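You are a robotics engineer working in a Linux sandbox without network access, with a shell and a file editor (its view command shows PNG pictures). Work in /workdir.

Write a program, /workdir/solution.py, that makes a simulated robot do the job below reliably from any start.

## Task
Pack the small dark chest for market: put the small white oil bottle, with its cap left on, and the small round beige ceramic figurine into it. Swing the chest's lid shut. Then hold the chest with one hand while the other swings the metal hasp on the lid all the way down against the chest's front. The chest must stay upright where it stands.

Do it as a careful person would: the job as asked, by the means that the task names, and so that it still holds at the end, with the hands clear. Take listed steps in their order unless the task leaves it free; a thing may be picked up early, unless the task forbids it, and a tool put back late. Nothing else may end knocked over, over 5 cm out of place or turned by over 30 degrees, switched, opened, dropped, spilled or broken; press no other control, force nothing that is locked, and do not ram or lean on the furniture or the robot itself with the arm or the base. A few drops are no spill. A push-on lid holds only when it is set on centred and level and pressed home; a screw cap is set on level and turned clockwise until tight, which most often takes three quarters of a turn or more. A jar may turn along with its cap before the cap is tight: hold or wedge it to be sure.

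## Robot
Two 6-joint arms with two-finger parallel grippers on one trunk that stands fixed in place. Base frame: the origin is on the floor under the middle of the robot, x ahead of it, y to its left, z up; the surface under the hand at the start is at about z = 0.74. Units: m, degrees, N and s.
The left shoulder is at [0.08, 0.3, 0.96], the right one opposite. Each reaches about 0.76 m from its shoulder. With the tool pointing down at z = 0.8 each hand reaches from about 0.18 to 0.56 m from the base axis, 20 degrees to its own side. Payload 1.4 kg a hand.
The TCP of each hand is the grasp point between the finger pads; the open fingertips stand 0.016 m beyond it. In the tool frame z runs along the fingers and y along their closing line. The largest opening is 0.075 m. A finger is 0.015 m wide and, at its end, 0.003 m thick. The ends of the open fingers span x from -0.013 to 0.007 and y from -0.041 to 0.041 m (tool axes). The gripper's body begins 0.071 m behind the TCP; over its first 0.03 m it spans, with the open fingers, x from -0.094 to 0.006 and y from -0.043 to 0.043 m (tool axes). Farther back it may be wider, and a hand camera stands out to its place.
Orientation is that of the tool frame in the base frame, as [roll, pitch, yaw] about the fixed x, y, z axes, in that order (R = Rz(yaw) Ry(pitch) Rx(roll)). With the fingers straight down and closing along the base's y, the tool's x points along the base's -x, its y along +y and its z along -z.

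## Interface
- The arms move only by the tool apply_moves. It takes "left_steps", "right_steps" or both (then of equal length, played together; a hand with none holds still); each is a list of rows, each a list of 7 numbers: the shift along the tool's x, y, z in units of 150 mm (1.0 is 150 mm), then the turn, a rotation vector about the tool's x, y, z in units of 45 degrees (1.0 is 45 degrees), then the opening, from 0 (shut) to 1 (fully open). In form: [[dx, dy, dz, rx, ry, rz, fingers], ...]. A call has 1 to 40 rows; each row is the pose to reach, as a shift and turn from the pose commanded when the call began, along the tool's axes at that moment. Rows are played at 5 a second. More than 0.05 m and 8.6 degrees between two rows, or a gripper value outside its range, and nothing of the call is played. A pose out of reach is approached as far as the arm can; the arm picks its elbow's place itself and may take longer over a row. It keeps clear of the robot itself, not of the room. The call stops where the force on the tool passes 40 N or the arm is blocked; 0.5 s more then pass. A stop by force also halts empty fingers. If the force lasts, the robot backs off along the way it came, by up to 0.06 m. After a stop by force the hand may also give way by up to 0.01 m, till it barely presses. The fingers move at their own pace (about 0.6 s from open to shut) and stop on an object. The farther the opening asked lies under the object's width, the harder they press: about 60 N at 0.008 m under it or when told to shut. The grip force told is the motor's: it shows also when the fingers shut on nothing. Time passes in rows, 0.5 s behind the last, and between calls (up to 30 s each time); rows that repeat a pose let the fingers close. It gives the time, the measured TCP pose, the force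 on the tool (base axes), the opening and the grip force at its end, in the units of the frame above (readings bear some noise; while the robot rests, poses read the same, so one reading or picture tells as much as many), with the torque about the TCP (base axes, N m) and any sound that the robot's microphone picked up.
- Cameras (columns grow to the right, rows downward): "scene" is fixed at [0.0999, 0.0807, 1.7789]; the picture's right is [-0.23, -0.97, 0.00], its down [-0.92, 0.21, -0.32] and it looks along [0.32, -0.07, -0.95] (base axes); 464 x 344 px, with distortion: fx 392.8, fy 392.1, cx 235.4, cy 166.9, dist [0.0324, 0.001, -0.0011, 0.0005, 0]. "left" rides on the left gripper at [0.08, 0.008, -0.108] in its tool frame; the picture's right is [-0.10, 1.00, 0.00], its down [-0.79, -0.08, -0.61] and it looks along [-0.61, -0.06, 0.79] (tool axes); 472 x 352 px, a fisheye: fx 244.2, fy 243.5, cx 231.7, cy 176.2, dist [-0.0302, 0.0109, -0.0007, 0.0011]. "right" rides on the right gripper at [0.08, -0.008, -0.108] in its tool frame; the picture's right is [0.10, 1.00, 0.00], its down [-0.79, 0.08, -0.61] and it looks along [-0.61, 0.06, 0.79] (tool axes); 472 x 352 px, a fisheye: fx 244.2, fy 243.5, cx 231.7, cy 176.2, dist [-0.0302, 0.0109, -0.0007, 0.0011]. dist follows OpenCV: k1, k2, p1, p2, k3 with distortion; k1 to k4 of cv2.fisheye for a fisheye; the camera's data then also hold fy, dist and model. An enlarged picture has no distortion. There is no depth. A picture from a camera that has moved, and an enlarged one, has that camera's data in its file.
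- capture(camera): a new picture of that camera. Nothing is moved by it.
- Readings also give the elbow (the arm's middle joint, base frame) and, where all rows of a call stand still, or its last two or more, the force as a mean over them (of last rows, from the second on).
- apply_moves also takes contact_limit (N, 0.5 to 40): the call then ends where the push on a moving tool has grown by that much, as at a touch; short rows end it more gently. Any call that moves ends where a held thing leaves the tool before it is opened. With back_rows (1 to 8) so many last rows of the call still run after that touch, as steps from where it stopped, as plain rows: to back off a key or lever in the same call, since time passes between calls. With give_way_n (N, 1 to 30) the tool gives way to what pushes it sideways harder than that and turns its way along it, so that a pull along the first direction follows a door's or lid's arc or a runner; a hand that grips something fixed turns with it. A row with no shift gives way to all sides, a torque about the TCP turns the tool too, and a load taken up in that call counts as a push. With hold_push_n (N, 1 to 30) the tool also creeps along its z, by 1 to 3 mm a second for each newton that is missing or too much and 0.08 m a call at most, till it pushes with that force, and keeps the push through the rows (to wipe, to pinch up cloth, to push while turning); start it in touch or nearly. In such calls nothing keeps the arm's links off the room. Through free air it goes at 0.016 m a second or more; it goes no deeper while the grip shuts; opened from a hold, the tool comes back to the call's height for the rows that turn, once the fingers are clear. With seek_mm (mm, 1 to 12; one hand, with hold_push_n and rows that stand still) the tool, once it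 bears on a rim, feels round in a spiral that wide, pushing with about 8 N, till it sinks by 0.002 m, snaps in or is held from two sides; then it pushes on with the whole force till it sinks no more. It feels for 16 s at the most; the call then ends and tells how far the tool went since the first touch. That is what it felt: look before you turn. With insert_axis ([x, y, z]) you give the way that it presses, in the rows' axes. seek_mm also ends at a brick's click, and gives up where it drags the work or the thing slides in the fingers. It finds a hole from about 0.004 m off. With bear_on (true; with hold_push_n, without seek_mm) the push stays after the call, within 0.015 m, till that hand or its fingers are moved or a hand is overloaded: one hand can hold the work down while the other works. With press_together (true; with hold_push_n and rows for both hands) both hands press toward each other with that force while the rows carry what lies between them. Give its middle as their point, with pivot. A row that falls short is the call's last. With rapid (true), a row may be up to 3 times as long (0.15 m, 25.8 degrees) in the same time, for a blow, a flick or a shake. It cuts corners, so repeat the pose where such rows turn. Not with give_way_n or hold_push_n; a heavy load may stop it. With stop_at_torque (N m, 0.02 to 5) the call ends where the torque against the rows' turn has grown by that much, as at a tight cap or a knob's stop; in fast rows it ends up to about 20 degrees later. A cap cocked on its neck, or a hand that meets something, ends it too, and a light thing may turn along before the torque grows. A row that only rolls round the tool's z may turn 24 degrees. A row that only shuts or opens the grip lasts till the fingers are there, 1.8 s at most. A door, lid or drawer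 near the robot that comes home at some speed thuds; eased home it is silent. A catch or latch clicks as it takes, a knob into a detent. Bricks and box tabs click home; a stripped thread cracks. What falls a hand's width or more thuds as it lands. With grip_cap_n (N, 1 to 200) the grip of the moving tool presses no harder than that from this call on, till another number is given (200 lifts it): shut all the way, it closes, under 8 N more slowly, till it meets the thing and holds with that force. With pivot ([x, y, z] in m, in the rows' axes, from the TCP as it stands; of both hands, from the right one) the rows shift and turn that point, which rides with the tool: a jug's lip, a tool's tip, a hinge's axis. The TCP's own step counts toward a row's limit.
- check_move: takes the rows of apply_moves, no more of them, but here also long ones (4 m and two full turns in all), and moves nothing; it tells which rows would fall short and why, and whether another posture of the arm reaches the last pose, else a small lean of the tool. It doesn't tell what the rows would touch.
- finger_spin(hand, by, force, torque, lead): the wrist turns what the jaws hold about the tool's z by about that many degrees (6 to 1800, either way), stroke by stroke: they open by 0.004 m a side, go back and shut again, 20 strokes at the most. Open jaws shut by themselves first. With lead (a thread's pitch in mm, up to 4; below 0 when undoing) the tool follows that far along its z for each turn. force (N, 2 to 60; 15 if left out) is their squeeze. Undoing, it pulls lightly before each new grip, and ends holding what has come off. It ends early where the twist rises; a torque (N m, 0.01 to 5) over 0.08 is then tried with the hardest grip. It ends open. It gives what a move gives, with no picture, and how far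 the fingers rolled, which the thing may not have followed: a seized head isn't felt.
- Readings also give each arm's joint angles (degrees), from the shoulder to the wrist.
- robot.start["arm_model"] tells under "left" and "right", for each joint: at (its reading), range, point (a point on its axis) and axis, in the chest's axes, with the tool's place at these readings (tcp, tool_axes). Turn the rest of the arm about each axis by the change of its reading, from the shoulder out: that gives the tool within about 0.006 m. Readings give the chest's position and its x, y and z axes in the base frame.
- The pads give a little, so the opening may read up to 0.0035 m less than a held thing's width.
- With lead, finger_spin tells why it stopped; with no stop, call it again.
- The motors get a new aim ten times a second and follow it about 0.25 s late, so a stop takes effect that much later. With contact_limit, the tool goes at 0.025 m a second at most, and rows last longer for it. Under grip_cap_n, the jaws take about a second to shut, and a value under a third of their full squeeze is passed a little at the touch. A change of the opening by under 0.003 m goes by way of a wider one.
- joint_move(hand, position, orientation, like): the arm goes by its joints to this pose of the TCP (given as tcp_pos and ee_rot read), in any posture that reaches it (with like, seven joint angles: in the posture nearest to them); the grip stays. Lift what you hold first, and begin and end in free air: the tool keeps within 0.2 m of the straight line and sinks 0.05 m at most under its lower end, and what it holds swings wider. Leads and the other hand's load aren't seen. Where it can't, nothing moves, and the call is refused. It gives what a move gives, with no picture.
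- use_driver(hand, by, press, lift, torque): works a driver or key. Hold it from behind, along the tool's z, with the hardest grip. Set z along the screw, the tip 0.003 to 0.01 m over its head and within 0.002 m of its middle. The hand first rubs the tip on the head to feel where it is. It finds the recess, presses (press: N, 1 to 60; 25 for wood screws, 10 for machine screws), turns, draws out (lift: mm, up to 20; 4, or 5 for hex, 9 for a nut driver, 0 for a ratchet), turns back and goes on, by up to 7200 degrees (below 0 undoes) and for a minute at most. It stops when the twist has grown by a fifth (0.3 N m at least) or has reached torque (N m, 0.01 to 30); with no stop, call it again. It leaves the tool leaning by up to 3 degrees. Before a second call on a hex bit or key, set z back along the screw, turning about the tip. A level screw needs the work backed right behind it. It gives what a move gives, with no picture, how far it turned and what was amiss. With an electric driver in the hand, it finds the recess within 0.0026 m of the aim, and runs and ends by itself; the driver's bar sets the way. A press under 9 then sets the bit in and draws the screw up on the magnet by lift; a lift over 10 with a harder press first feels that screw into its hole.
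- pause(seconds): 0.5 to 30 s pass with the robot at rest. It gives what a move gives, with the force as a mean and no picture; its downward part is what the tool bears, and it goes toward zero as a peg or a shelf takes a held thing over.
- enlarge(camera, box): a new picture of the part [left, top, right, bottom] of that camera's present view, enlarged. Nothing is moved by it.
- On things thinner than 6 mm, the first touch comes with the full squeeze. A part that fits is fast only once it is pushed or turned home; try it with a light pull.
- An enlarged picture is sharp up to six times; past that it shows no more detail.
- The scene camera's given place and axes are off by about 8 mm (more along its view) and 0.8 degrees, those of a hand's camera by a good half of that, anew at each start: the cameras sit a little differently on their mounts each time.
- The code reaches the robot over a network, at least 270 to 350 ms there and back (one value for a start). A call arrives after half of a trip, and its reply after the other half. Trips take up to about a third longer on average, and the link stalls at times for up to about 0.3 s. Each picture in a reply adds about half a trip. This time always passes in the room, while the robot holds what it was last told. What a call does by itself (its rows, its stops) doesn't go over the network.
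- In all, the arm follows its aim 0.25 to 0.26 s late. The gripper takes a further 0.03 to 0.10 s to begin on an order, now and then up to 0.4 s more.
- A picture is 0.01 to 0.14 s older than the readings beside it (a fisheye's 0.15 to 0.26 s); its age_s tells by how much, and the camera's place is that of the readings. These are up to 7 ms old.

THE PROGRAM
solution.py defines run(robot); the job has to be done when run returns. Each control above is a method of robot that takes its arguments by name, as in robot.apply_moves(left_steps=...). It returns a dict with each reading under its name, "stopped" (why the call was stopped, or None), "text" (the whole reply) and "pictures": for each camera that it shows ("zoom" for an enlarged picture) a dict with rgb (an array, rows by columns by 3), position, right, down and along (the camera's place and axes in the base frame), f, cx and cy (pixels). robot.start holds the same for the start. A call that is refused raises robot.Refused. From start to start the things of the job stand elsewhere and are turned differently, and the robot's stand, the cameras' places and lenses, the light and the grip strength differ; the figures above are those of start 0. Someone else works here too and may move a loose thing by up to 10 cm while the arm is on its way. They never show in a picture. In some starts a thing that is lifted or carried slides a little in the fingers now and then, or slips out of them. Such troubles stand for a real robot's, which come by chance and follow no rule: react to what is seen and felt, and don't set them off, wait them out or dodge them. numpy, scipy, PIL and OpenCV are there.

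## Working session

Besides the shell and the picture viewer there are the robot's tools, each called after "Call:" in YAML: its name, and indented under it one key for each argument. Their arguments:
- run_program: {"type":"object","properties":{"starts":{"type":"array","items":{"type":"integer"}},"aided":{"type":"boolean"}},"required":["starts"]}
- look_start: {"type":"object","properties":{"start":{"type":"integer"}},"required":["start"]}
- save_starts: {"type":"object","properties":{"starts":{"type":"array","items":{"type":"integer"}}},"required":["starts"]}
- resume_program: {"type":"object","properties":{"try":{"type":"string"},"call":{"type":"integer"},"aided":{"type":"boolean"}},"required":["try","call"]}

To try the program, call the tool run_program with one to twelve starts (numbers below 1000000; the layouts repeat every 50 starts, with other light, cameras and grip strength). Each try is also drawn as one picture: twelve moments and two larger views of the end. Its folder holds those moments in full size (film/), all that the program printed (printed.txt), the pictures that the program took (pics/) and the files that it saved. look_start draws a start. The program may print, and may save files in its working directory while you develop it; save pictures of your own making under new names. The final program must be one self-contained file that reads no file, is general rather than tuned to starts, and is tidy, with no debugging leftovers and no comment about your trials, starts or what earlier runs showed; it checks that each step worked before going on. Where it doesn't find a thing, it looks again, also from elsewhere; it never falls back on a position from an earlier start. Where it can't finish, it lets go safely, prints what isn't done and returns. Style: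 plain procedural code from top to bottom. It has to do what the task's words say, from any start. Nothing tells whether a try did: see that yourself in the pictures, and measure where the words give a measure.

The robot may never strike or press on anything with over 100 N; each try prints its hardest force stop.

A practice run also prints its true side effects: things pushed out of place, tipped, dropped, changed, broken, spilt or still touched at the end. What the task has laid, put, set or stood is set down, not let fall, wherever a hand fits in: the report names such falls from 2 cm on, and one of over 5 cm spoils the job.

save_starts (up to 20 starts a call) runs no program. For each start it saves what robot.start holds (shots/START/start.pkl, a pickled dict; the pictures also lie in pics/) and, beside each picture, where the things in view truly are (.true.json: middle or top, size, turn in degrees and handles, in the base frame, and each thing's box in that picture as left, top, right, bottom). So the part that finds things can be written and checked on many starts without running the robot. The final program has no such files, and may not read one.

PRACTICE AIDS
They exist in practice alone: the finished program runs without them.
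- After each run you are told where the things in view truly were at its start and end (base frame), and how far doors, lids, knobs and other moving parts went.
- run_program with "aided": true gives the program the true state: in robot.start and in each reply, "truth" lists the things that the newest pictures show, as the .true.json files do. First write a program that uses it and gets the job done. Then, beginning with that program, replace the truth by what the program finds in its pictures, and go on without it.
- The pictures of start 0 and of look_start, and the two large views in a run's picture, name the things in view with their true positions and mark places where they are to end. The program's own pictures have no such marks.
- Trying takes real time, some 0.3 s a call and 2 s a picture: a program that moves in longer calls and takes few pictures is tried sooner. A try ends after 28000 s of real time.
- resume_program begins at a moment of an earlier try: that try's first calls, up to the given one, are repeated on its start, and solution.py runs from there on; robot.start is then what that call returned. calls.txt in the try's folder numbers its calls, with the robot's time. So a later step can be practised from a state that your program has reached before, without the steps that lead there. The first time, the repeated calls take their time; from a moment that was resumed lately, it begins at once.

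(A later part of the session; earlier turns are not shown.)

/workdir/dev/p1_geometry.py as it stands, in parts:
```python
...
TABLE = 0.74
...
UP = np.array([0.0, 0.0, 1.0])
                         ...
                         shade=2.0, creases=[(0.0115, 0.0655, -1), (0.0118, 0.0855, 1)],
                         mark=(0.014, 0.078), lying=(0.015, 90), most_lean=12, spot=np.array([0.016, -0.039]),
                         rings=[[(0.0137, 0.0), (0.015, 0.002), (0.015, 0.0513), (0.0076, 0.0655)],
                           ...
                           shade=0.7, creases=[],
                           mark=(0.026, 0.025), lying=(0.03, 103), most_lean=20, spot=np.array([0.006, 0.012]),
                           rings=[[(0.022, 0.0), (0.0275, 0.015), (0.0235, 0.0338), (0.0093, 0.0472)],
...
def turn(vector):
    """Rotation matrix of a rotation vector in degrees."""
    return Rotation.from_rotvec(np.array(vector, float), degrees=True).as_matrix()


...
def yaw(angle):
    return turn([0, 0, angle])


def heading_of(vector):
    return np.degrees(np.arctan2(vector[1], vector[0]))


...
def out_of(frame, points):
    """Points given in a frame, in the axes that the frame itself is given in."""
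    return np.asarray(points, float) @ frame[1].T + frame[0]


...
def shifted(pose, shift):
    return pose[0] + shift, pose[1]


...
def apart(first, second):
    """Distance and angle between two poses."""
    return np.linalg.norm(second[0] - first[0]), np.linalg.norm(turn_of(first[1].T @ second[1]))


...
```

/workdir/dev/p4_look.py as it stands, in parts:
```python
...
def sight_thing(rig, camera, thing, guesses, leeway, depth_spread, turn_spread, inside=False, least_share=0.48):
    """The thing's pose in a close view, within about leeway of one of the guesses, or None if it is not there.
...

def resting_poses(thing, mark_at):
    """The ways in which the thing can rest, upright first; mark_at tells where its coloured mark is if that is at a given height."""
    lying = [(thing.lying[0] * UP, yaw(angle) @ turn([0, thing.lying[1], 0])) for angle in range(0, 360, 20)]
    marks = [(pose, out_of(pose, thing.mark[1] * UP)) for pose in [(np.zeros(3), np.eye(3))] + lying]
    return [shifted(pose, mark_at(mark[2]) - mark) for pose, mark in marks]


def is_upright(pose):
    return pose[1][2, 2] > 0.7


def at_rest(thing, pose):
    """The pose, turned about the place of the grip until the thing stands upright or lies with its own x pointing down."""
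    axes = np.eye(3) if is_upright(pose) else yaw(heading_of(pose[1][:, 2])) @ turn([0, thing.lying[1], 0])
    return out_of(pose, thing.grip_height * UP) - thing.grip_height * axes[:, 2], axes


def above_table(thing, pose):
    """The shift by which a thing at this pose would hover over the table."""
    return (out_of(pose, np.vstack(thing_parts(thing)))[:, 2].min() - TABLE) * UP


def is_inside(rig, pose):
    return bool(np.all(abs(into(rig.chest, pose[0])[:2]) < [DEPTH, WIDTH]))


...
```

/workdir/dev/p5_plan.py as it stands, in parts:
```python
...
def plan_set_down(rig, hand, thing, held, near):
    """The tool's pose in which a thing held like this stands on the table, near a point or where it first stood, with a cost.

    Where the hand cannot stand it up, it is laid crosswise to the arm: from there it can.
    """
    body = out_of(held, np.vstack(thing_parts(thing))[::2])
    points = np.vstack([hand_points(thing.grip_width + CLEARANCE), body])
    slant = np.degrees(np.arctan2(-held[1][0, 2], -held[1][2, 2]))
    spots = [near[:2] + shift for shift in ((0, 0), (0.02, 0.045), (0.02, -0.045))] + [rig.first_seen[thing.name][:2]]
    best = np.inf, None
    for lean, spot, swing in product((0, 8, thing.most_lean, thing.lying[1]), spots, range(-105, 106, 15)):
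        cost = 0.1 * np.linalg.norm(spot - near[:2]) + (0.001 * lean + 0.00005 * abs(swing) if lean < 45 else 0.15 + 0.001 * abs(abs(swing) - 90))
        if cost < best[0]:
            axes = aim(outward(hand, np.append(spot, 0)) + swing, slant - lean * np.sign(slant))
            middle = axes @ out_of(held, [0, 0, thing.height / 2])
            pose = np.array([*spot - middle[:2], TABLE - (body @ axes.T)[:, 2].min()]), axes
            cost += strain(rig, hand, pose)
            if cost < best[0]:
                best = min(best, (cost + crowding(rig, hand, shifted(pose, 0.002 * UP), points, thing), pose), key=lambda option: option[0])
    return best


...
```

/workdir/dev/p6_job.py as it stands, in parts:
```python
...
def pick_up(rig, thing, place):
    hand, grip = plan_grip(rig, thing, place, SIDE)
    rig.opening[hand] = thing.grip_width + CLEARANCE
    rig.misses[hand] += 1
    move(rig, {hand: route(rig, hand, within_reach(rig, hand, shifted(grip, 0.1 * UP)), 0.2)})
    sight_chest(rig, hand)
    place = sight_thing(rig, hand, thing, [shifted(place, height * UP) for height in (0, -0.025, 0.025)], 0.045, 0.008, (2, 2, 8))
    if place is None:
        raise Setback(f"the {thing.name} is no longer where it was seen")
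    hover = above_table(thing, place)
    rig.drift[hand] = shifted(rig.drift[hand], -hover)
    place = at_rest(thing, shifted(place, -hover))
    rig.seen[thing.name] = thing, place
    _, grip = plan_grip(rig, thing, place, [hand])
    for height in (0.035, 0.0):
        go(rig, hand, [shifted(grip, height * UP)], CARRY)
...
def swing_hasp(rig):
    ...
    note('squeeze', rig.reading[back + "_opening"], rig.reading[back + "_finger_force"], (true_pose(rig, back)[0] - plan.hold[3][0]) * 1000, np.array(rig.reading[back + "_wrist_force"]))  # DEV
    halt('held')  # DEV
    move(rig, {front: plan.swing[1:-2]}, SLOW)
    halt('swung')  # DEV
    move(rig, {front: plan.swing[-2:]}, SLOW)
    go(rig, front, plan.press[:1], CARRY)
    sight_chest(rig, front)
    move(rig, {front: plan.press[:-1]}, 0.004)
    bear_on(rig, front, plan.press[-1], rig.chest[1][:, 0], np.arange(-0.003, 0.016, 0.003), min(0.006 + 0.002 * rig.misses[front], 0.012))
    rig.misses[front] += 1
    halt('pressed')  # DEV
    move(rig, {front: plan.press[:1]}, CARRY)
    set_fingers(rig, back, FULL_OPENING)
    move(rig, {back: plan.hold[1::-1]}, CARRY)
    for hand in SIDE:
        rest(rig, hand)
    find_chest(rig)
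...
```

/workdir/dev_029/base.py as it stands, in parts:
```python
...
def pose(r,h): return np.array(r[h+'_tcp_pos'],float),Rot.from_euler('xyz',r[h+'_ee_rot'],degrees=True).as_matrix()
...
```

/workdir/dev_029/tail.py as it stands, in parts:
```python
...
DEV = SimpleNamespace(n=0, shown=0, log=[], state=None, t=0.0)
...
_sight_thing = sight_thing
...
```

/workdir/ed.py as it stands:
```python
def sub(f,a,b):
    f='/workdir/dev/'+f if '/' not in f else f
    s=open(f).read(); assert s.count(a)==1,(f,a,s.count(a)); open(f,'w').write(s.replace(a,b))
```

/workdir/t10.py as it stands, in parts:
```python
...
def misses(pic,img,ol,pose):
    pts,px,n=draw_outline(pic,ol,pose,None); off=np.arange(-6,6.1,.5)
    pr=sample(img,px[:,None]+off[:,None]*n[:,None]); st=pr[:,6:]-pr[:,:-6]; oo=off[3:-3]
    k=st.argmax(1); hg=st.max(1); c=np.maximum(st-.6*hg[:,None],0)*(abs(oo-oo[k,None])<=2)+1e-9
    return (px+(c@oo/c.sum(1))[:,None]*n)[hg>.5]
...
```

View /tmp/m.png

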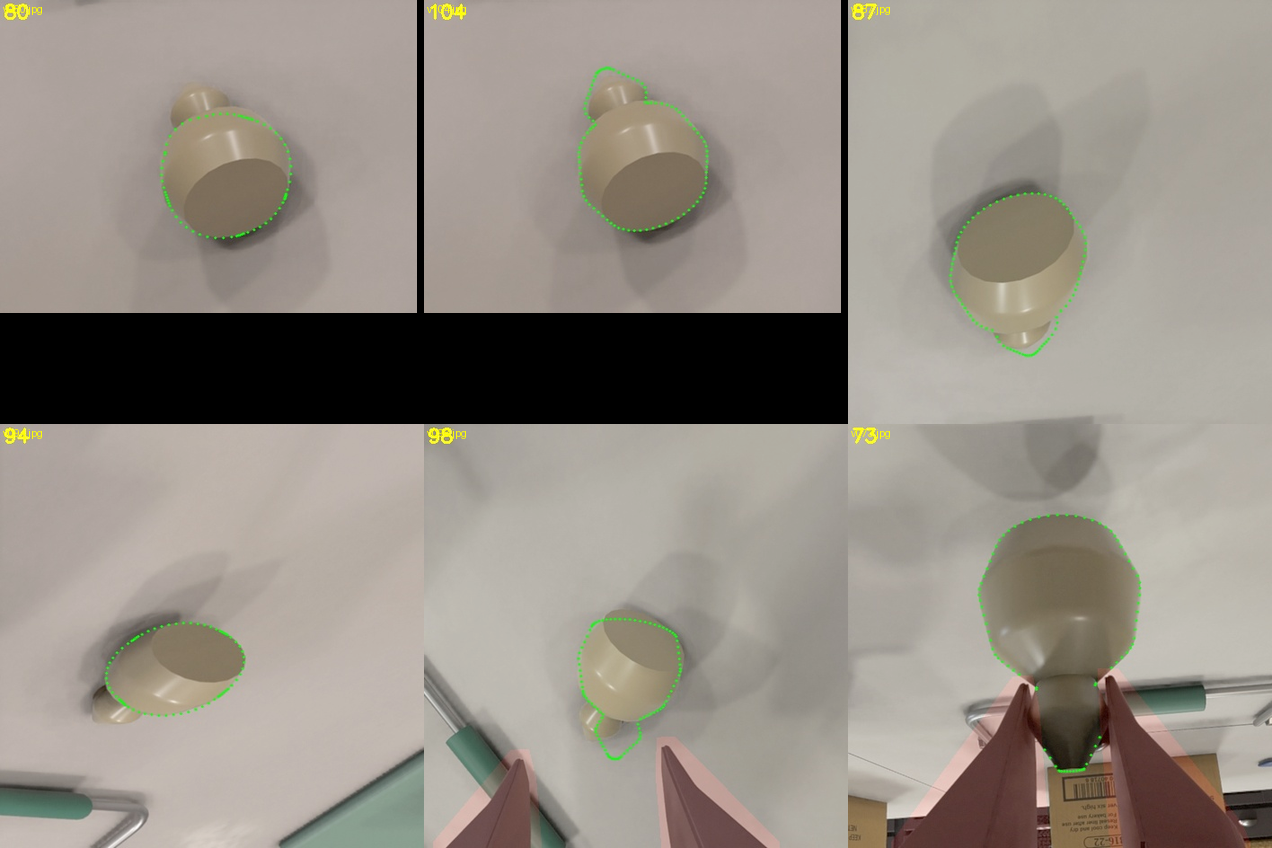

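```bash
cd /workdir && python3 - <<'E'
from ed import sub
sub('p1_geometry.py','lying=(0.015, 90)','lying=(90,)')
sub('p1_geometry.py','lying=(0.03, 103)','lying=(102, 112)')
sub('p4_look.py','''    lying = [(thing.lying[0] * UP, yaw(angle) @ turn([0, thing.lying[1], 0])) for angle in range(0, 360, 20)]
    marks = [(pose, out_of(pose, thing.mark[1] * UP)) for pose in [(np.zeros(3), np.eye(3))] + lying]
    return [shifted(pose, mark_at(mark[2]) - mark) for pose, mark in marks]
''','''    lying = [yaw(angle) @ turn([0, tilt, 0]) for tilt in thing.lying for angle in range(0, 360, 20)]
    poses = [(TABLE * UP - thing.mark[1] * axes[:, 2], axes) for axes in [np.eye(3)] + lying]
    return [shifted(pose, mark_at(-above_table(thing, pose)[2]) - TABLE * UP) for pose in poses]
''')
sub('p4_look.py','''    axes = np.eye(3) if is_upright(pose) else yaw(heading_of(pose[1][:, 2])) @ turn([0, thing.lying[1], 0])
''','''    tilt = min(thing.lying, key=lambda tilt: abs(np.cos(np.radians(tilt)) - pose[1][2, 2]))
    axes = np.eye(3) if is_upright(pose) else yaw(heading_of(pose[1][:, 2])) @ turn([0, tilt, 0])
''')
s=open('dev/p4_look.py').read()
a=s.index('def above_table'); b=s.index('def is_inside'); f=s[a:b]; s=s[:a]+s[b:]; c=s.index('def resting_poses'); open('dev/p4_look.py','w').write(s[:c]+f+s[c:])
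sub('p5_plan.py','thing.lying[1]), spots','thing.lying[0]), spots')
sub('p6_job.py','''    place = sight_thing(rig, hand, thing, [shifted(place, height * UP) for height in (0, -0.025, 0.025)], 0.045, 0.008, (2, 2, 8))
''','''    mark = out_of(place, thing.mark[1] * UP)
    guesses = [pose for pose in resting_poses(thing, lambda height: [*mark[:2], TABLE + height]) if apart(pose, place)[1] < 35]
    place = sight_thing(rig, hand, thing, [shifted(pose, height * UP) for height in (0, -0.025, 0.025) for pose in guesses], 0.045, 0.008, (2, 2, 8))
''')
sub('p6_job.py','''np.arange(-0.003, 0.016, 0.003), min(0.006 + 0.002 * rig.misses[front], 0.012))''','''np.arange(-0.003, 0.01, 0.002), 0.003 + 0.001 * rig.misses[front])''')
E
python3 build.py; cat > t34.py <<'E'
"re-run logged thing sightings with fresh resting guesses"
import sys,pickle,numpy as np,cv2,os,time
sys.path.insert(0,'/workdir'); import solution as S
from types import SimpleNamespace as NS
def load(d):
    f=open(d+'/log.pkl','rb'); L={}
    while 1:
        try: n,name,k,r,s=pickle.load(f)
        except EOFError: return L
        L[n]=(name,k,r,s)
d=sys.argv[1]; L=load(d); f=open(d+'/sights.pkl','rb'); A={}
while 1:
    try: n,a,k=pickle.load(f); A[n]=(a,k)
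    except EOFError: break
os.chdir('/tmp')
for n in map(int,sys.argv[2:]):
    name,k,r,s=L[n]; rd=[L[m][2] for m in range(n+1) if 'left_tcp_pos' in L[m][2]][-1]
    rig=NS(**s,reading=rd,robot=NS(start=L[0][2],enlarge=lambda **k:r)); a,kw=A[n]
    thing=S.BOTTLE if a[1].name=='bottle' else S.FIGURINE
    S.note=lambda *a:print(n,*map(S.fmt,a)); S.DEV.n=n
    mark=S.out_of(a[2][0],thing.mark[1]*S.UP); t=time.time()
    g=S.resting_poses(thing,lambda h:np.array([*mark[:2],S.TABLE+h]))
    if len(a[2])<5: g=[S.shifted(p,h*S.UP) for h in(0,-.025,.025) for p in g if S.apart(p,a[2][0])[1]<35]
    S._sight_thing(rig,a[0],thing,g,*a[3:],**kw); print(len(g),round(time.time()-t,1))
E
python3 t34.py runs/036_start39 80 104 87 94 98 121
```

```text
1319 lines
80 sight figurine scene ([448.0 332.5 776.5] [0.869 0.333 -0.366]) 0.87 75.7 
37 1.7
104 sight figurine scene ([448.2 332.7 776.1] [0.870 0.333 -0.365]) 0.872 76.7 
37 1.7
87 sight figurine left ([446.0 335.1 780.9] [0.867 0.343 -0.361]) 0.899 76.4 
37 1.5
94 sight figurine right ([447.9 333.5 777.1] [0.871 0.333 -0.361]) 0.812 73.9 
37 1.1
98 sight figurine left ([446.7 334.3 779.5] [0.862 0.350 -0.366]) 0.926 87 
18 2.1
121 sight figurine left ([446.1 333.0 779.0] [0.861 0.352 -0.368]) 0.906 86.1 
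18 2.0
```

Call:
run_program:
  starts: [39,36,31,34,51,53,54,55]
  aided: true

```text
start 39: the program ran to its end; ended at 325 s after 144 calls; force stops 0; side effects: none; picture: runs/037_start39/film.png
truly, at the start (base frame, m): cream hen figurine middle [0.448, 0.245, 0.777], turned 124.0 degrees; small dark chest middle [0.528, 0.05, 0.807], turned -90.0 degrees; small oil bottle middle [0.494, -0.12, 0.781], turned -90.0 degrees; chest lid middle [0.612, 0.05, 0.922], turned to 100.0 degrees (shut 0.0, open 100.0); chest hasp middle [0.634, 0.05, 1.0], turned to 120.0 degrees (shut 0.0, open 120.0); lid middle [0.494, -0.12, 0.818], turned -90.0 degrees; wire bow middle [0.648, 0.35, 0.75], turned -90.0 degrees; marker pen middle [0.692, -0.22, 0.749], turned -82.0 degrees; kitchen scale middle [0.44, -0.685, 0.749], turned -90.0 degrees; top wax paper sheet middle [0.714, -0.543, 0.741]; middle wax paper sheet middle [0.713, -0.545, 0.741]; bottom wax paper sheet middle [0.712, -0.547, 0.74]
truly, at the end (base frame, m): small dark chest middle [0.525, 0.048, 0.807], turned -88.0 degrees; chest lid middle [0.531, 0.048, 0.896], turned to -0.0 degrees (shut 0.0, open 100.0); chest hasp middle [0.476, 0.046, 0.854], turned to -0.0 degrees (shut 0.0, open 120.0); kitchen scale tare button middle [0.364, -0.74, 0.759], slid to -0.0 (shut 0.0, open 0.002); kitchen scale middle [0.44, -0.685, 0.749], turned -90.0 degrees
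truly, parts that move: chest lid turns from 0 (shut) to 100 (open) degrees: 100 at the start, -0 to 100 on the way, -0 at the end; chest hasp turns from 0 (shut) to 120 (open) degrees: 120 at the start, -0 to 120 on the way, -0 at the end; opened carton front flap turns from 0 (shut) to 150 (open) degrees: -0 at the start, -0 to -0 on the way, -0 at the end; opened carton left flap turns from 0 (shut) to 150 (open) degrees: -0 at the start, -0 to -0 on the way, -0 at the end; kitchen scale tare button slides from 0 (shut) to 2 (open) mm: -0 at the start, -0 to -0 on the way, -0 at the end; opened carton right flap turns from 0 (shut) to 150 (open) degrees: -0 at the start, -0 to -0 on the way, -0 at the end; opened carton torn flap turns from 0 (shut) to 150 (open) degrees: -0 at the start, -0 to -0 on the way, -0 at the end; opened carton back flap turns from 0 (shut) to 150 (open) degrees: -0 at the start, -0 to -0 on the way, -0 at the end
packing the figurine: the figurine is no longer where it was seen
Done.

start 36: the program ran to its end; ended at 307 s after 131 calls; force stops 0; side effects: none; picture: runs/037_start36/film.png
truly, at the start (base frame, m): cream hen figurine middle [0.469, 0.29, 0.777], turned -166.0 degrees; small dark chest middle [0.38, 0.133, 0.807], turned -80.0 degrees; small oil bottle middle [0.382, -0.073, 0.781], turned -90.0 degrees; chest lid middle [0.463, 0.147, 0.922], turned to 100.0 degrees (shut 0.0, open 100.0); chest hasp middle [0.484, 0.151, 1.0], turned to 120.0 degrees (shut 0.0, open 120.0); wire bow middle [0.598, 0.3, 0.75], turned -90.0 degrees; lid middle [0.382, -0.073, 0.818], turned -90.0 degrees; marker pen middle [0.58, -0.173, 0.749], turned -82.0 degrees; top wax paper sheet middle [0.664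, -0.593, 0.741]; middle wax paper sheet middle [0.663, -0.595, 0.741]; bottom wax paper sheet middle [0.662, -0.597, 0.74]; second fondant slice middle [0.4, 0.735, 0.784], turned -90.0 degrees
truly, at the end (base frame, m): small dark chest middle [0.379, 0.133, 0.807], turned -80.0 degrees; chest lid middle [0.385, 0.134, 0.896], turned to -0.0 degrees (shut 0.0, open 100.0); chest hasp middle [0.331, 0.125, 0.854], turned to -0.0 degrees (shut 0.0, open 120.0); kitchen scale middle [0.39, -0.735, 0.749], turned -90.0 degrees; wire bow middle [0.598, 0.3, 0.75], turned -90.0 degrees
truly, parts that move: chest lid turns from 0 (shut) to 100 (open) degrees: 100 at the start, -0 to 100 on the way, -0 at the end; chest hasp turns from 0 (shut) to 120 (open) degrees: 120 at the start, -0 to 120 on the way, -0 at the end; taped carton front flap turns from 0 (shut) to 150 (open) degrees: -0 at the start, -0 to -0 on the way, -0 at the end
Done.

start 31: the program ran to its end; ended at 304 s after 136 calls; force stops 0; side effects: none; picture: runs/037_start31/film.png
truly, at the start (base frame, m): cream hen figurine middle [0.439, 0.163, 0.777], turned -111.0 degrees; small dark chest middle [0.572, 0.05, 0.807], turned -90.0 degrees; small oil bottle middle [0.538, -0.12, 0.781], turned -90.0 degrees; chest lid middle [0.656, 0.05, 0.922], turned to 100.0 degrees (shut 0.0, open 100.0); chest hasp middle [0.678, 0.05, 1.0], turned to 120.0 degrees (shut 0.0, open 120.0); lid middle [0.538, -0.12, 0.818], turned -90.0 degrees; wire bow middle [0.698, 0.35, 0.75], turned -90.0 degrees; marker pen middle [0.736, -0.22, 0.749], turned -82.0 degrees; kitchen scale middle [0.49, -0.685, 0.749], turned -90.0 degrees
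truly, at the end (base frame, m): small dark chest middle [0.571, 0.05, 0.807], turned -90.0 degrees; chest lid middle [0.577, 0.05, 0.896], turned to -0.0 degrees (shut 0.0, open 100.0); chest hasp middle [0.521, 0.05, 0.854], turned to -0.0 degrees (shut 0.0, open 120.0); kitchen scale middle [0.49, -0.685, 0.749], turned -90.0 degrees
truly, parts that move: chest lid turns from 0 (shut) to 100 (open) degrees: 100 at the start, -0 to 100 on the way, -0 at the end; chest hasp turns from 0 (shut) to 120 (open) degrees: 120 at the start, -0 to 120 on the way, -0 at the end; kitchen scale tare button slides from 0 (shut) to 2 (open) mm: -0 at the start, -0 to -0 on the way, -0 at the end; opened carton front flap turns from 0 (shut) to 150 (open) degrees: -0 at the start, -0 to -0 on the way, -0 at the end; opened carton left flap turns from 0 (shut) to 150 (open) degrees: -0 at the start, -0 to -0 on the way, -0 at the end; taped carton front flap turns from 0 (shut) to 150 (open) degrees: -0 at the start, -0 to -0 on the way, -0 at the end; taped carton right flap turns from 0 (shut) to 150 (open) degrees: -0 at the start, -0 to -0 on the way, -0 at the end; taped carton left flap turns from 0 (shut) to 150 (open) degrees: -0 at the start, -0 to -0 on the way, -0 at the end
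Done.

start 34: the program ran to its end; ended at 962 s after 428 calls; force stops 0; side effects: chest was pushed out of place; picture: runs/037_start34/film.png
truly, at the start (base frame, m): cream hen figurine middle [0.499, 0.281, 0.777], turned -153.0 degrees; small dark chest middle [0.466, 0.064, 0.807], turned -90.0 degrees; small oil bottle middle [0.432, -0.106, 0.781], turned -90.0 degrees; chest lid middle [0.55, 0.064, 0.922], turned to 100.0 degrees (shut 0.0, open 100.0); chest hasp middle [0.572, 0.064, 1.0], turned to 120.0 degrees (shut 0.0, open 120.0); lid middle [0.432, -0.106, 0.818], turned -90.0 degrees; wire bow middle [0.648, 0.3, 0.75], turned -90.0 degrees; marker pen middle [0.63, -0.206, 0.749], turned -82.0 degrees; front end fondant slice middle [0.41, 0.735, 0.784], turned -90.0 degrees
truly, at the end (base frame, m): small dark chest middle [0.451, 0.302, 0.807], turned -80.0 degrees; chest lid middle [0.456, 0.303, 0.896], turned to -0.0 degrees (shut 0.0, open 100.0); chest hasp middle [0.402, 0.294, 0.854], turned to -0.0 degrees (shut 0.0, open 120.0); front end fondant slice middle [0.41, 0.735, 0.784], turned -90.0 degrees; second fondant slice middle [0.45, 0.735, 0.784], turned -90.0 degrees; kitchen scale middle [0.44, -0.735, 0.749], turned -90.0 degrees; third fondant slice middle [0.49, 0.735, 0.784], turned -90.0 degrees; green plastic board middle [0.49, 0.735, 0.746], turned -90.0 degrees; rear end fondant slice middle [0.53, 0.735, 0.784], turned -90.0 degrees
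truly, parts that move: chest lid turns from 0 (shut) to 100 (open) degrees: 100 at the start, -0 to 100 on the way, -0 at the end; chest hasp turns from 0 (shut) to 120 (open) degrees: 120 at the start, -0 to 120 on the way, -0 at the end; opened carton left flap turns from 0 (shut) to 150 (open) degrees: -0 at the start, -0 to -0 on the way, -0 at the end; opened carton front flap turns from 0 (shut) to 150 (open) degrees: -0 at the start, -0 to -0 on the way, -0 at the end; kitchen scale tare button slides from 0 (shut) to 2 (open) mm: -0 at the start, -0 to -0 on the way, -0 at the end; taped carton front flap turns from 0 (shut) to 150 (open) degrees: -0 at the start, -0 to -0 on the way, -0 at the end
swinging the hasp down: a move ended early: the right hand does not reach that far
swinging the hasp down: the right hand does not come to bear on the chest
swinging the hasp down: the right hand does not come to bear on the chest
swinging the hasp down: a move ended early: the right hand does not reach that far
swinging the hasp down: a move ended early: the right hand does not reach that far
swinging the hasp down: the right hand does not come to bear on the chest
swinging the hasp down: the right hand does not come to bear on the chest
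swinging the hasp down: the right hand does not come to bear on the chest
swinging the hasp down: the right hand does not come to bear on the chest
Done.

start 51: the program ran to its end; ended at 319 s after 132 calls; force stops 0; side effects: none; picture: runs/037_start51/film.png
truly, at the start (base frame, m): cream hen figurine middle [0.496, 0.332, 0.777], turned -31.0 degrees; small dark chest middle [0.423, 0.13, 0.807], turned -92.0 degrees; small oil bottle middle [0.482, -0.052, 0.781], turned -90.0 degrees; chest lid middle [0.507, 0.127, 0.922], turned to 100.0 degrees (shut 0.0, open 100.0); chest hasp middle [0.529, 0.127, 1.0], turned to 120.0 degrees (shut 0.0, open 120.0); front end fondant slice middle [0.46, 0.735, 0.784], turned -90.0 degrees; lid middle [0.482, -0.052, 0.818], turned -90.0 degrees; second fondant slice middle [0.5, 0.735, 0.784], turned -90.0 degrees; third fondant slice middle [0.54, 0.735, 0.784], turned -90.0 degrees; green plastic board middle [0.54, 0.735, 0.746], turned -90.0 degrees; marker pen middle [0.68, -0.152, 0.749], turned -82.0 degrees
truly, at the end (base frame, m): small dark chest middle [0.418, 0.13, 0.807], turned -91.0 degrees; chest lid middle [0.424, 0.13, 0.896], turned to -0.0 degrees (shut 0.0, open 100.0); chest hasp middle [0.368, 0.131, 0.854], turned to -0.0 degrees (shut 0.0, open 120.0); kitchen scale middle [0.49, -0.735, 0.749], turned -90.0 degrees
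truly, parts that move: chest lid turns from 0 (shut) to 100 (open) degrees: 100 at the start, -0 to 100 on the way, -0 at the end; chest hasp turns from 0 (shut) to 120 (open) degrees: 120 at the start, -0 to 120 on the way, -0 at the end; kitchen scale tare button slides from 0 (shut) to 2 (open) mm: -0 at the start, -0 to -0 on the way, -0 at the end; taped carton front flap turns from 0 (shut) to 150 (open) degrees: -0 at the start, -0 to -0 on the way, -0 at the end
Done.

start 53: the program ran to its end; ended at 326 s after 138 calls; force stops 0; side effects: none; picture: runs/037_start53/film.png
truly, at the start (base frame, m): cream hen figurine middle [0.383, 0.208, 0.777], turned 141.0 degrees; small dark chest middle [0.415, 0.007, 0.807], turned -97.0 degrees; small oil bottle middle [0.362, -0.12, 0.781], turned -90.0 degrees; chest lid middle [0.499, -0.004, 0.922], turned to 100.0 degrees (shut 0.0, open 100.0); chest hasp middle [0.52, -0.006, 1.0], turned to 120.0 degrees (shut 0.0, open 120.0); lid middle [0.362, -0.12, 0.818], turned -90.0 degrees; marker pen middle [0.56, -0.22, 0.749], turned -82.0 degrees; wire bow middle [0.648, 0.35, 0.75], turned -90.0 degrees; kitchen scale middle [0.44, -0.685, 0.749], turned -90.0 degrees; top wax paper sheet middle [0.714, -0.543, 0.741]; middle wax paper sheet middle [0.713, -0.545, 0.741]; bottom wax paper sheet middle [0.712, -0.547, 0.74]
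truly, at the end (base frame, m): small dark chest middle [0.41, 0.009, 0.807], turned -99.0 degrees; chest lid middle [0.416, 0.008, 0.896], turned to -0.0 degrees (shut 0.0, open 100.0); chest hasp middle [0.361, 0.017, 0.854], turned to -0.0 degrees (shut 0.0, open 120.0); kitchen scale middle [0.44, -0.685, 0.749], turned -90.0 degrees
truly, parts that move: chest lid turns from 0 (shut) to 100 (open) degrees: 100 at the start, -0 to 100 on the way, -0 at the end; chest hasp turns from 0 (shut) to 120 (open) degrees: 120 at the start, -0 to 120 on the way, -0 at the end; opened carton front flap turns from 0 (shut) to 150 (open) degrees: -0 at the start, -0 to -0 on the way, -0 at the end; opened carton left flap turns from 0 (shut) to 150 (open) degrees: -0 at the start, -0 to -0 on the way, -0 at the end
Done.

start 54: the program ran to its end; ended at 329 s after 145 calls; force stops 0; side effects: none; picture: runs/037_start54/film.png
truly, at the start (base frame, m): cream hen figurine middle [0.338, 0.207, 0.777], turned 35.0 degrees; small dark chest middle [0.427, -0.032, 0.807], turned -96.0 degrees; small oil bottle middle [0.382, -0.203, 0.781], turned -90.0 degrees; chest lid middle [0.511, -0.041, 0.922], turned to 100.0 degrees (shut 0.0, open 100.0); chest hasp middle [0.532, -0.043, 1.0], turned to 120.0 degrees (shut 0.0, open 120.0); lid middle [0.382, -0.203, 0.818], turned -90.0 degrees; wire bow middle [0.598, 0.3, 0.75], turned -90.0 degrees; marker pen middle [0.58, -0.303, 0.749], turned -82.0 degrees; top wax paper sheet middle [0.664, -0.593, 0.741]; middle wax paper sheet middle [0.663, -0.595, 0.741]; bottom wax paper sheet middle [0.662, -0.597, 0.74]; second fondant slice middle [0.4, 0.735, 0.784], turned -90.0 degrees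; front end fondant slice middle [0.36, 0.735, 0.784], turned -90.0 degrees; third fondant slice middle [0.44, 0.735, 0.784], turned -90.0 degrees
truly, at the end (base frame, m): small dark chest middle [0.427, -0.033, 0.807], turned -96.0 degrees; chest lid middle [0.433, -0.033, 0.896], turned to -0.0 degrees (shut 0.0, open 100.0); chest hasp middle [0.378, -0.028, 0.854], turned to -0.0 degrees (shut 0.0, open 120.0); front end fondant slice middle [0.36, 0.735, 0.784], turned -90.0 degrees; second fondant slice middle [0.4, 0.735, 0.784], turned -90.0 degrees; kitchen scale middle [0.39, -0.735, 0.749], turned -90.0 degrees; third fondant slice middle [0.44, 0.735, 0.784], turned -90.0 degrees; green plastic board middle [0.44, 0.735, 0.746], turned -90.0 degrees; rear end fondant slice middle [0.48, 0.735, 0.784], turned -90.0 degrees
truly, parts that move: chest lid turns from 0 (shut) to 100 (open) degrees: 100 at the start, -0 to 100 on the way, -0 at the end; chest hasp turns from 0 (shut) to 120 (open) degrees: 120 at the start, -0 to 120 on the way, -0 at the end; kitchen scale tare button slides from 0 (shut) to 2 (open) mm: -0 at the start, -0 to -0 on the way, -0 at the end; opened carton front flap turns from 0 (shut) to 150 (open) degrees: -0 at the start, -0 to -0 on the way, -0 at the end; opened carton left flap turns from 0 (shut) to 150 (open) degrees: -0 at the start, -0 to -0 on the way, -0 at the end; opened carton right flap turns from 0 (shut) to 150 (open) degrees: -0 at the start, -0 to -0 on the way, -0 at the end
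Done.

start 55: the program ran to its end; ended at 308 s after 137 calls; force stops 0; side effects: none; picture: runs/037_start55/film.png
truly, at the start (base frame, m): cream hen figurine middle [0.52, 0.105, 0.777], turned 90.0 degrees; small dark chest middle [0.489, -0.015, 0.807], turned -97.0 degrees; small oil bottle middle [0.453, -0.17, 0.781], turned -90.0 degrees; chest lid middle [0.573, -0.026, 0.922], turned to 100.0 degrees (shut 0.0, open 100.0); chest hasp middle [0.594, -0.029, 1.0], turned to 120.0 degrees (shut 0.0, open 120.0); lid middle [0.453, -0.17, 0.818], turned -90.0 degrees; wire bow middle [0.598, 0.3, 0.75], turned -90.0 degrees; marker pen middle [0.651, -0.27, 0.749], turned -82.0 degrees; top wax paper sheet middle [0.664, -0.593, 0.741]; middle wax paper sheet middle [0.663, -0.595, 0.741]; bottom wax paper sheet middle [0.662, -0.597, 0.74]; second fondant slice middle [0.4, 0.735, 0.784], turned -90.0 degrees
truly, at the end (base frame, m): small dark chest middle [0.488, -0.017, 0.807], turned -99.0 degrees; chest lid middle [0.494, -0.017, 0.896], turned to -0.0 degrees (shut 0.0, open 100.0); chest hasp middle [0.439, -0.009, 0.854], turned to -0.0 degrees (shut 0.0, open 120.0); second fondant slice middle [0.4, 0.735, 0.784], turned -90.0 degrees; third fondant slice middle [0.44, 0.735, 0.784], turned -90.0 degrees; kitchen scale middle [0.39, -0.735, 0.749], turned -90.0 degrees; kitchen scale tare button middle [0.314, -0.79, 0.759], slid to -0.0 (shut 0.0, open 0.002); green plastic board middle [0.44, 0.735, 0.746], turned -90.0 degrees; rear end fondant slice middle [0.48, 0.735, 0.784], turned -90.0 degrees
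truly, parts that move: chest lid turns from 0 (shut) to 100 (open) degrees: 100 at the start, -0 to 100 on the way, -0 at the end; chest hasp turns from 0 (shut) to 120 (open) degrees: 120 at the start, -0 to 120 on the way, -0 at the end; opened carton front flap turns from 0 (shut) to 150 (open) degrees: -0 at the start, -0 to -0 on the way, -0 at the end; opened carton left flap turns from 0 (shut) to 150 (open) degrees: -0 at the start, -0 to -0 on the way, -0 at the end; taped carton front flap turns from 0 (shut) to 150 (open) degrees: -0 at the start, -0 to -0 on the way, -0 at the end; opened carton right flap turns from 0 (shut) to 150 (open) degrees: -0 at the start, -0 to -0 on the way, -0 at the end; opened carton torn flap turns from 0 (shut) to 150 (open) degrees: -0 at the start, -0 to -0 on the way, -0 at the end; kitchen scale tare button slides from 0 (shut) to 2 (open) mm: -0 at the start, -0 to -0 on the way, -0 at the end
Done.
```

```bash
cd /workdir && python3 sm.py 037
```

```text
037_start31 Done. moved2 rel [20 -31 17.5] -20 43.7 z10/t1 rel [-1.8 16 22.6] 0.576 38.1 z14/t12 bl0 br-3 br-1 br1 h1.5
037_start34 Done. moved255 rel [13.4 -36.8 8.9] -72.9 34.6 z2/t8 rel [4.6 12 21.1] 0.454 32.6 z11/t3 br0 bl-3 bl-1 (row 1: the arm can't take that pose from this posture; short by 0.0 m and 5.0 degrees)@124 
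   !124  swinging the hasp down a move ended early: the right hand does not reach that far
   br0 br8 br16 br24 
   !164  swinging the hasp down the right hand does not come to bear on the chest
   br0 br8 br16 br24 
   !200  swinging the hasp down the right hand does not come to bear on the chest
   (row 22: the arm would meet the robot's body; short by 0.015 m and 2.0 degrees)@203 
   !203  swinging the hasp down a move ended early: the right hand does not reach that far
   br0 bl-3 bl-1 bl1 (row 1: the arm can't take that pose from this posture; short by 0.0 m and 5.0 degrees)@231 
   !231  swinging the hasp down a move ended early: the right hand does not reach that far
   br0 br8 br16 br24 
   !269  swinging the hasp down the right hand does not come to bear on the chest
   br0 br8 br16 br24 
   !306  swinging the hasp down the right hand does not come to bear on the chest
   br0 br8 br16 br24 
   !344  swinging the hasp down the right hand does not come to bear on the chest
   br0 br8 br16 br24 
   !380  swinging the hasp down the right hand does not come to bear on the chest
   bl0 br-3 h0
037_start36 Done. moved1 rel [4 -39 11.5] -75.9 26.9 z4/t1 rel [8.6 12 22.3] 9.87 33.6 z12/t4 thud@99 bl0 br-3 br-1 br1 br3 h0
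037_start39 Done. moved5 rel [12.7 -33.9 14.4] -75.5 46 z3/t2 
   !56  packing the figurine the figurine is no longer where it was seen
   rel [8.6 16 18.6] 0.224 36.6 z10/t3 thud@112 bl0 br-3 br-1 br1 h1.5
037_start51 Done. moved5 rel [13.4 -36.8 13.4] -77.9 41.7 z2/t6 rel [8.6 12 23.8] -1.79 35 z15/t4 thud@101 bl0 br-3 br-1 br1 h0
037_start53 Done. moved7 rel [-0 -31 7.3] 78.2 24.6 z1/t1 rel [0.8 16 15.5] -11.5 34.5 z7/t7 br0 bl-3 bl-1 bl1 bl3 h1.5
037_start54 Done. moved1 rel [12 -31 8.8] -80.2 39.9 z1/t1 rel [6 16 21.3] -8.11 35.7 z10/t2 br0 bl-3 bl-1 bl1 bl3 h1.5
037_start55 Done. moved3 rel [16 -31 19.8] -28.3 43.4 z9/t1 rel [3.4 16 17.1] -3.24 34.7 z6/t5 br0 bl-3 bl-1 bl1 bl3 bl5 h1.5
```

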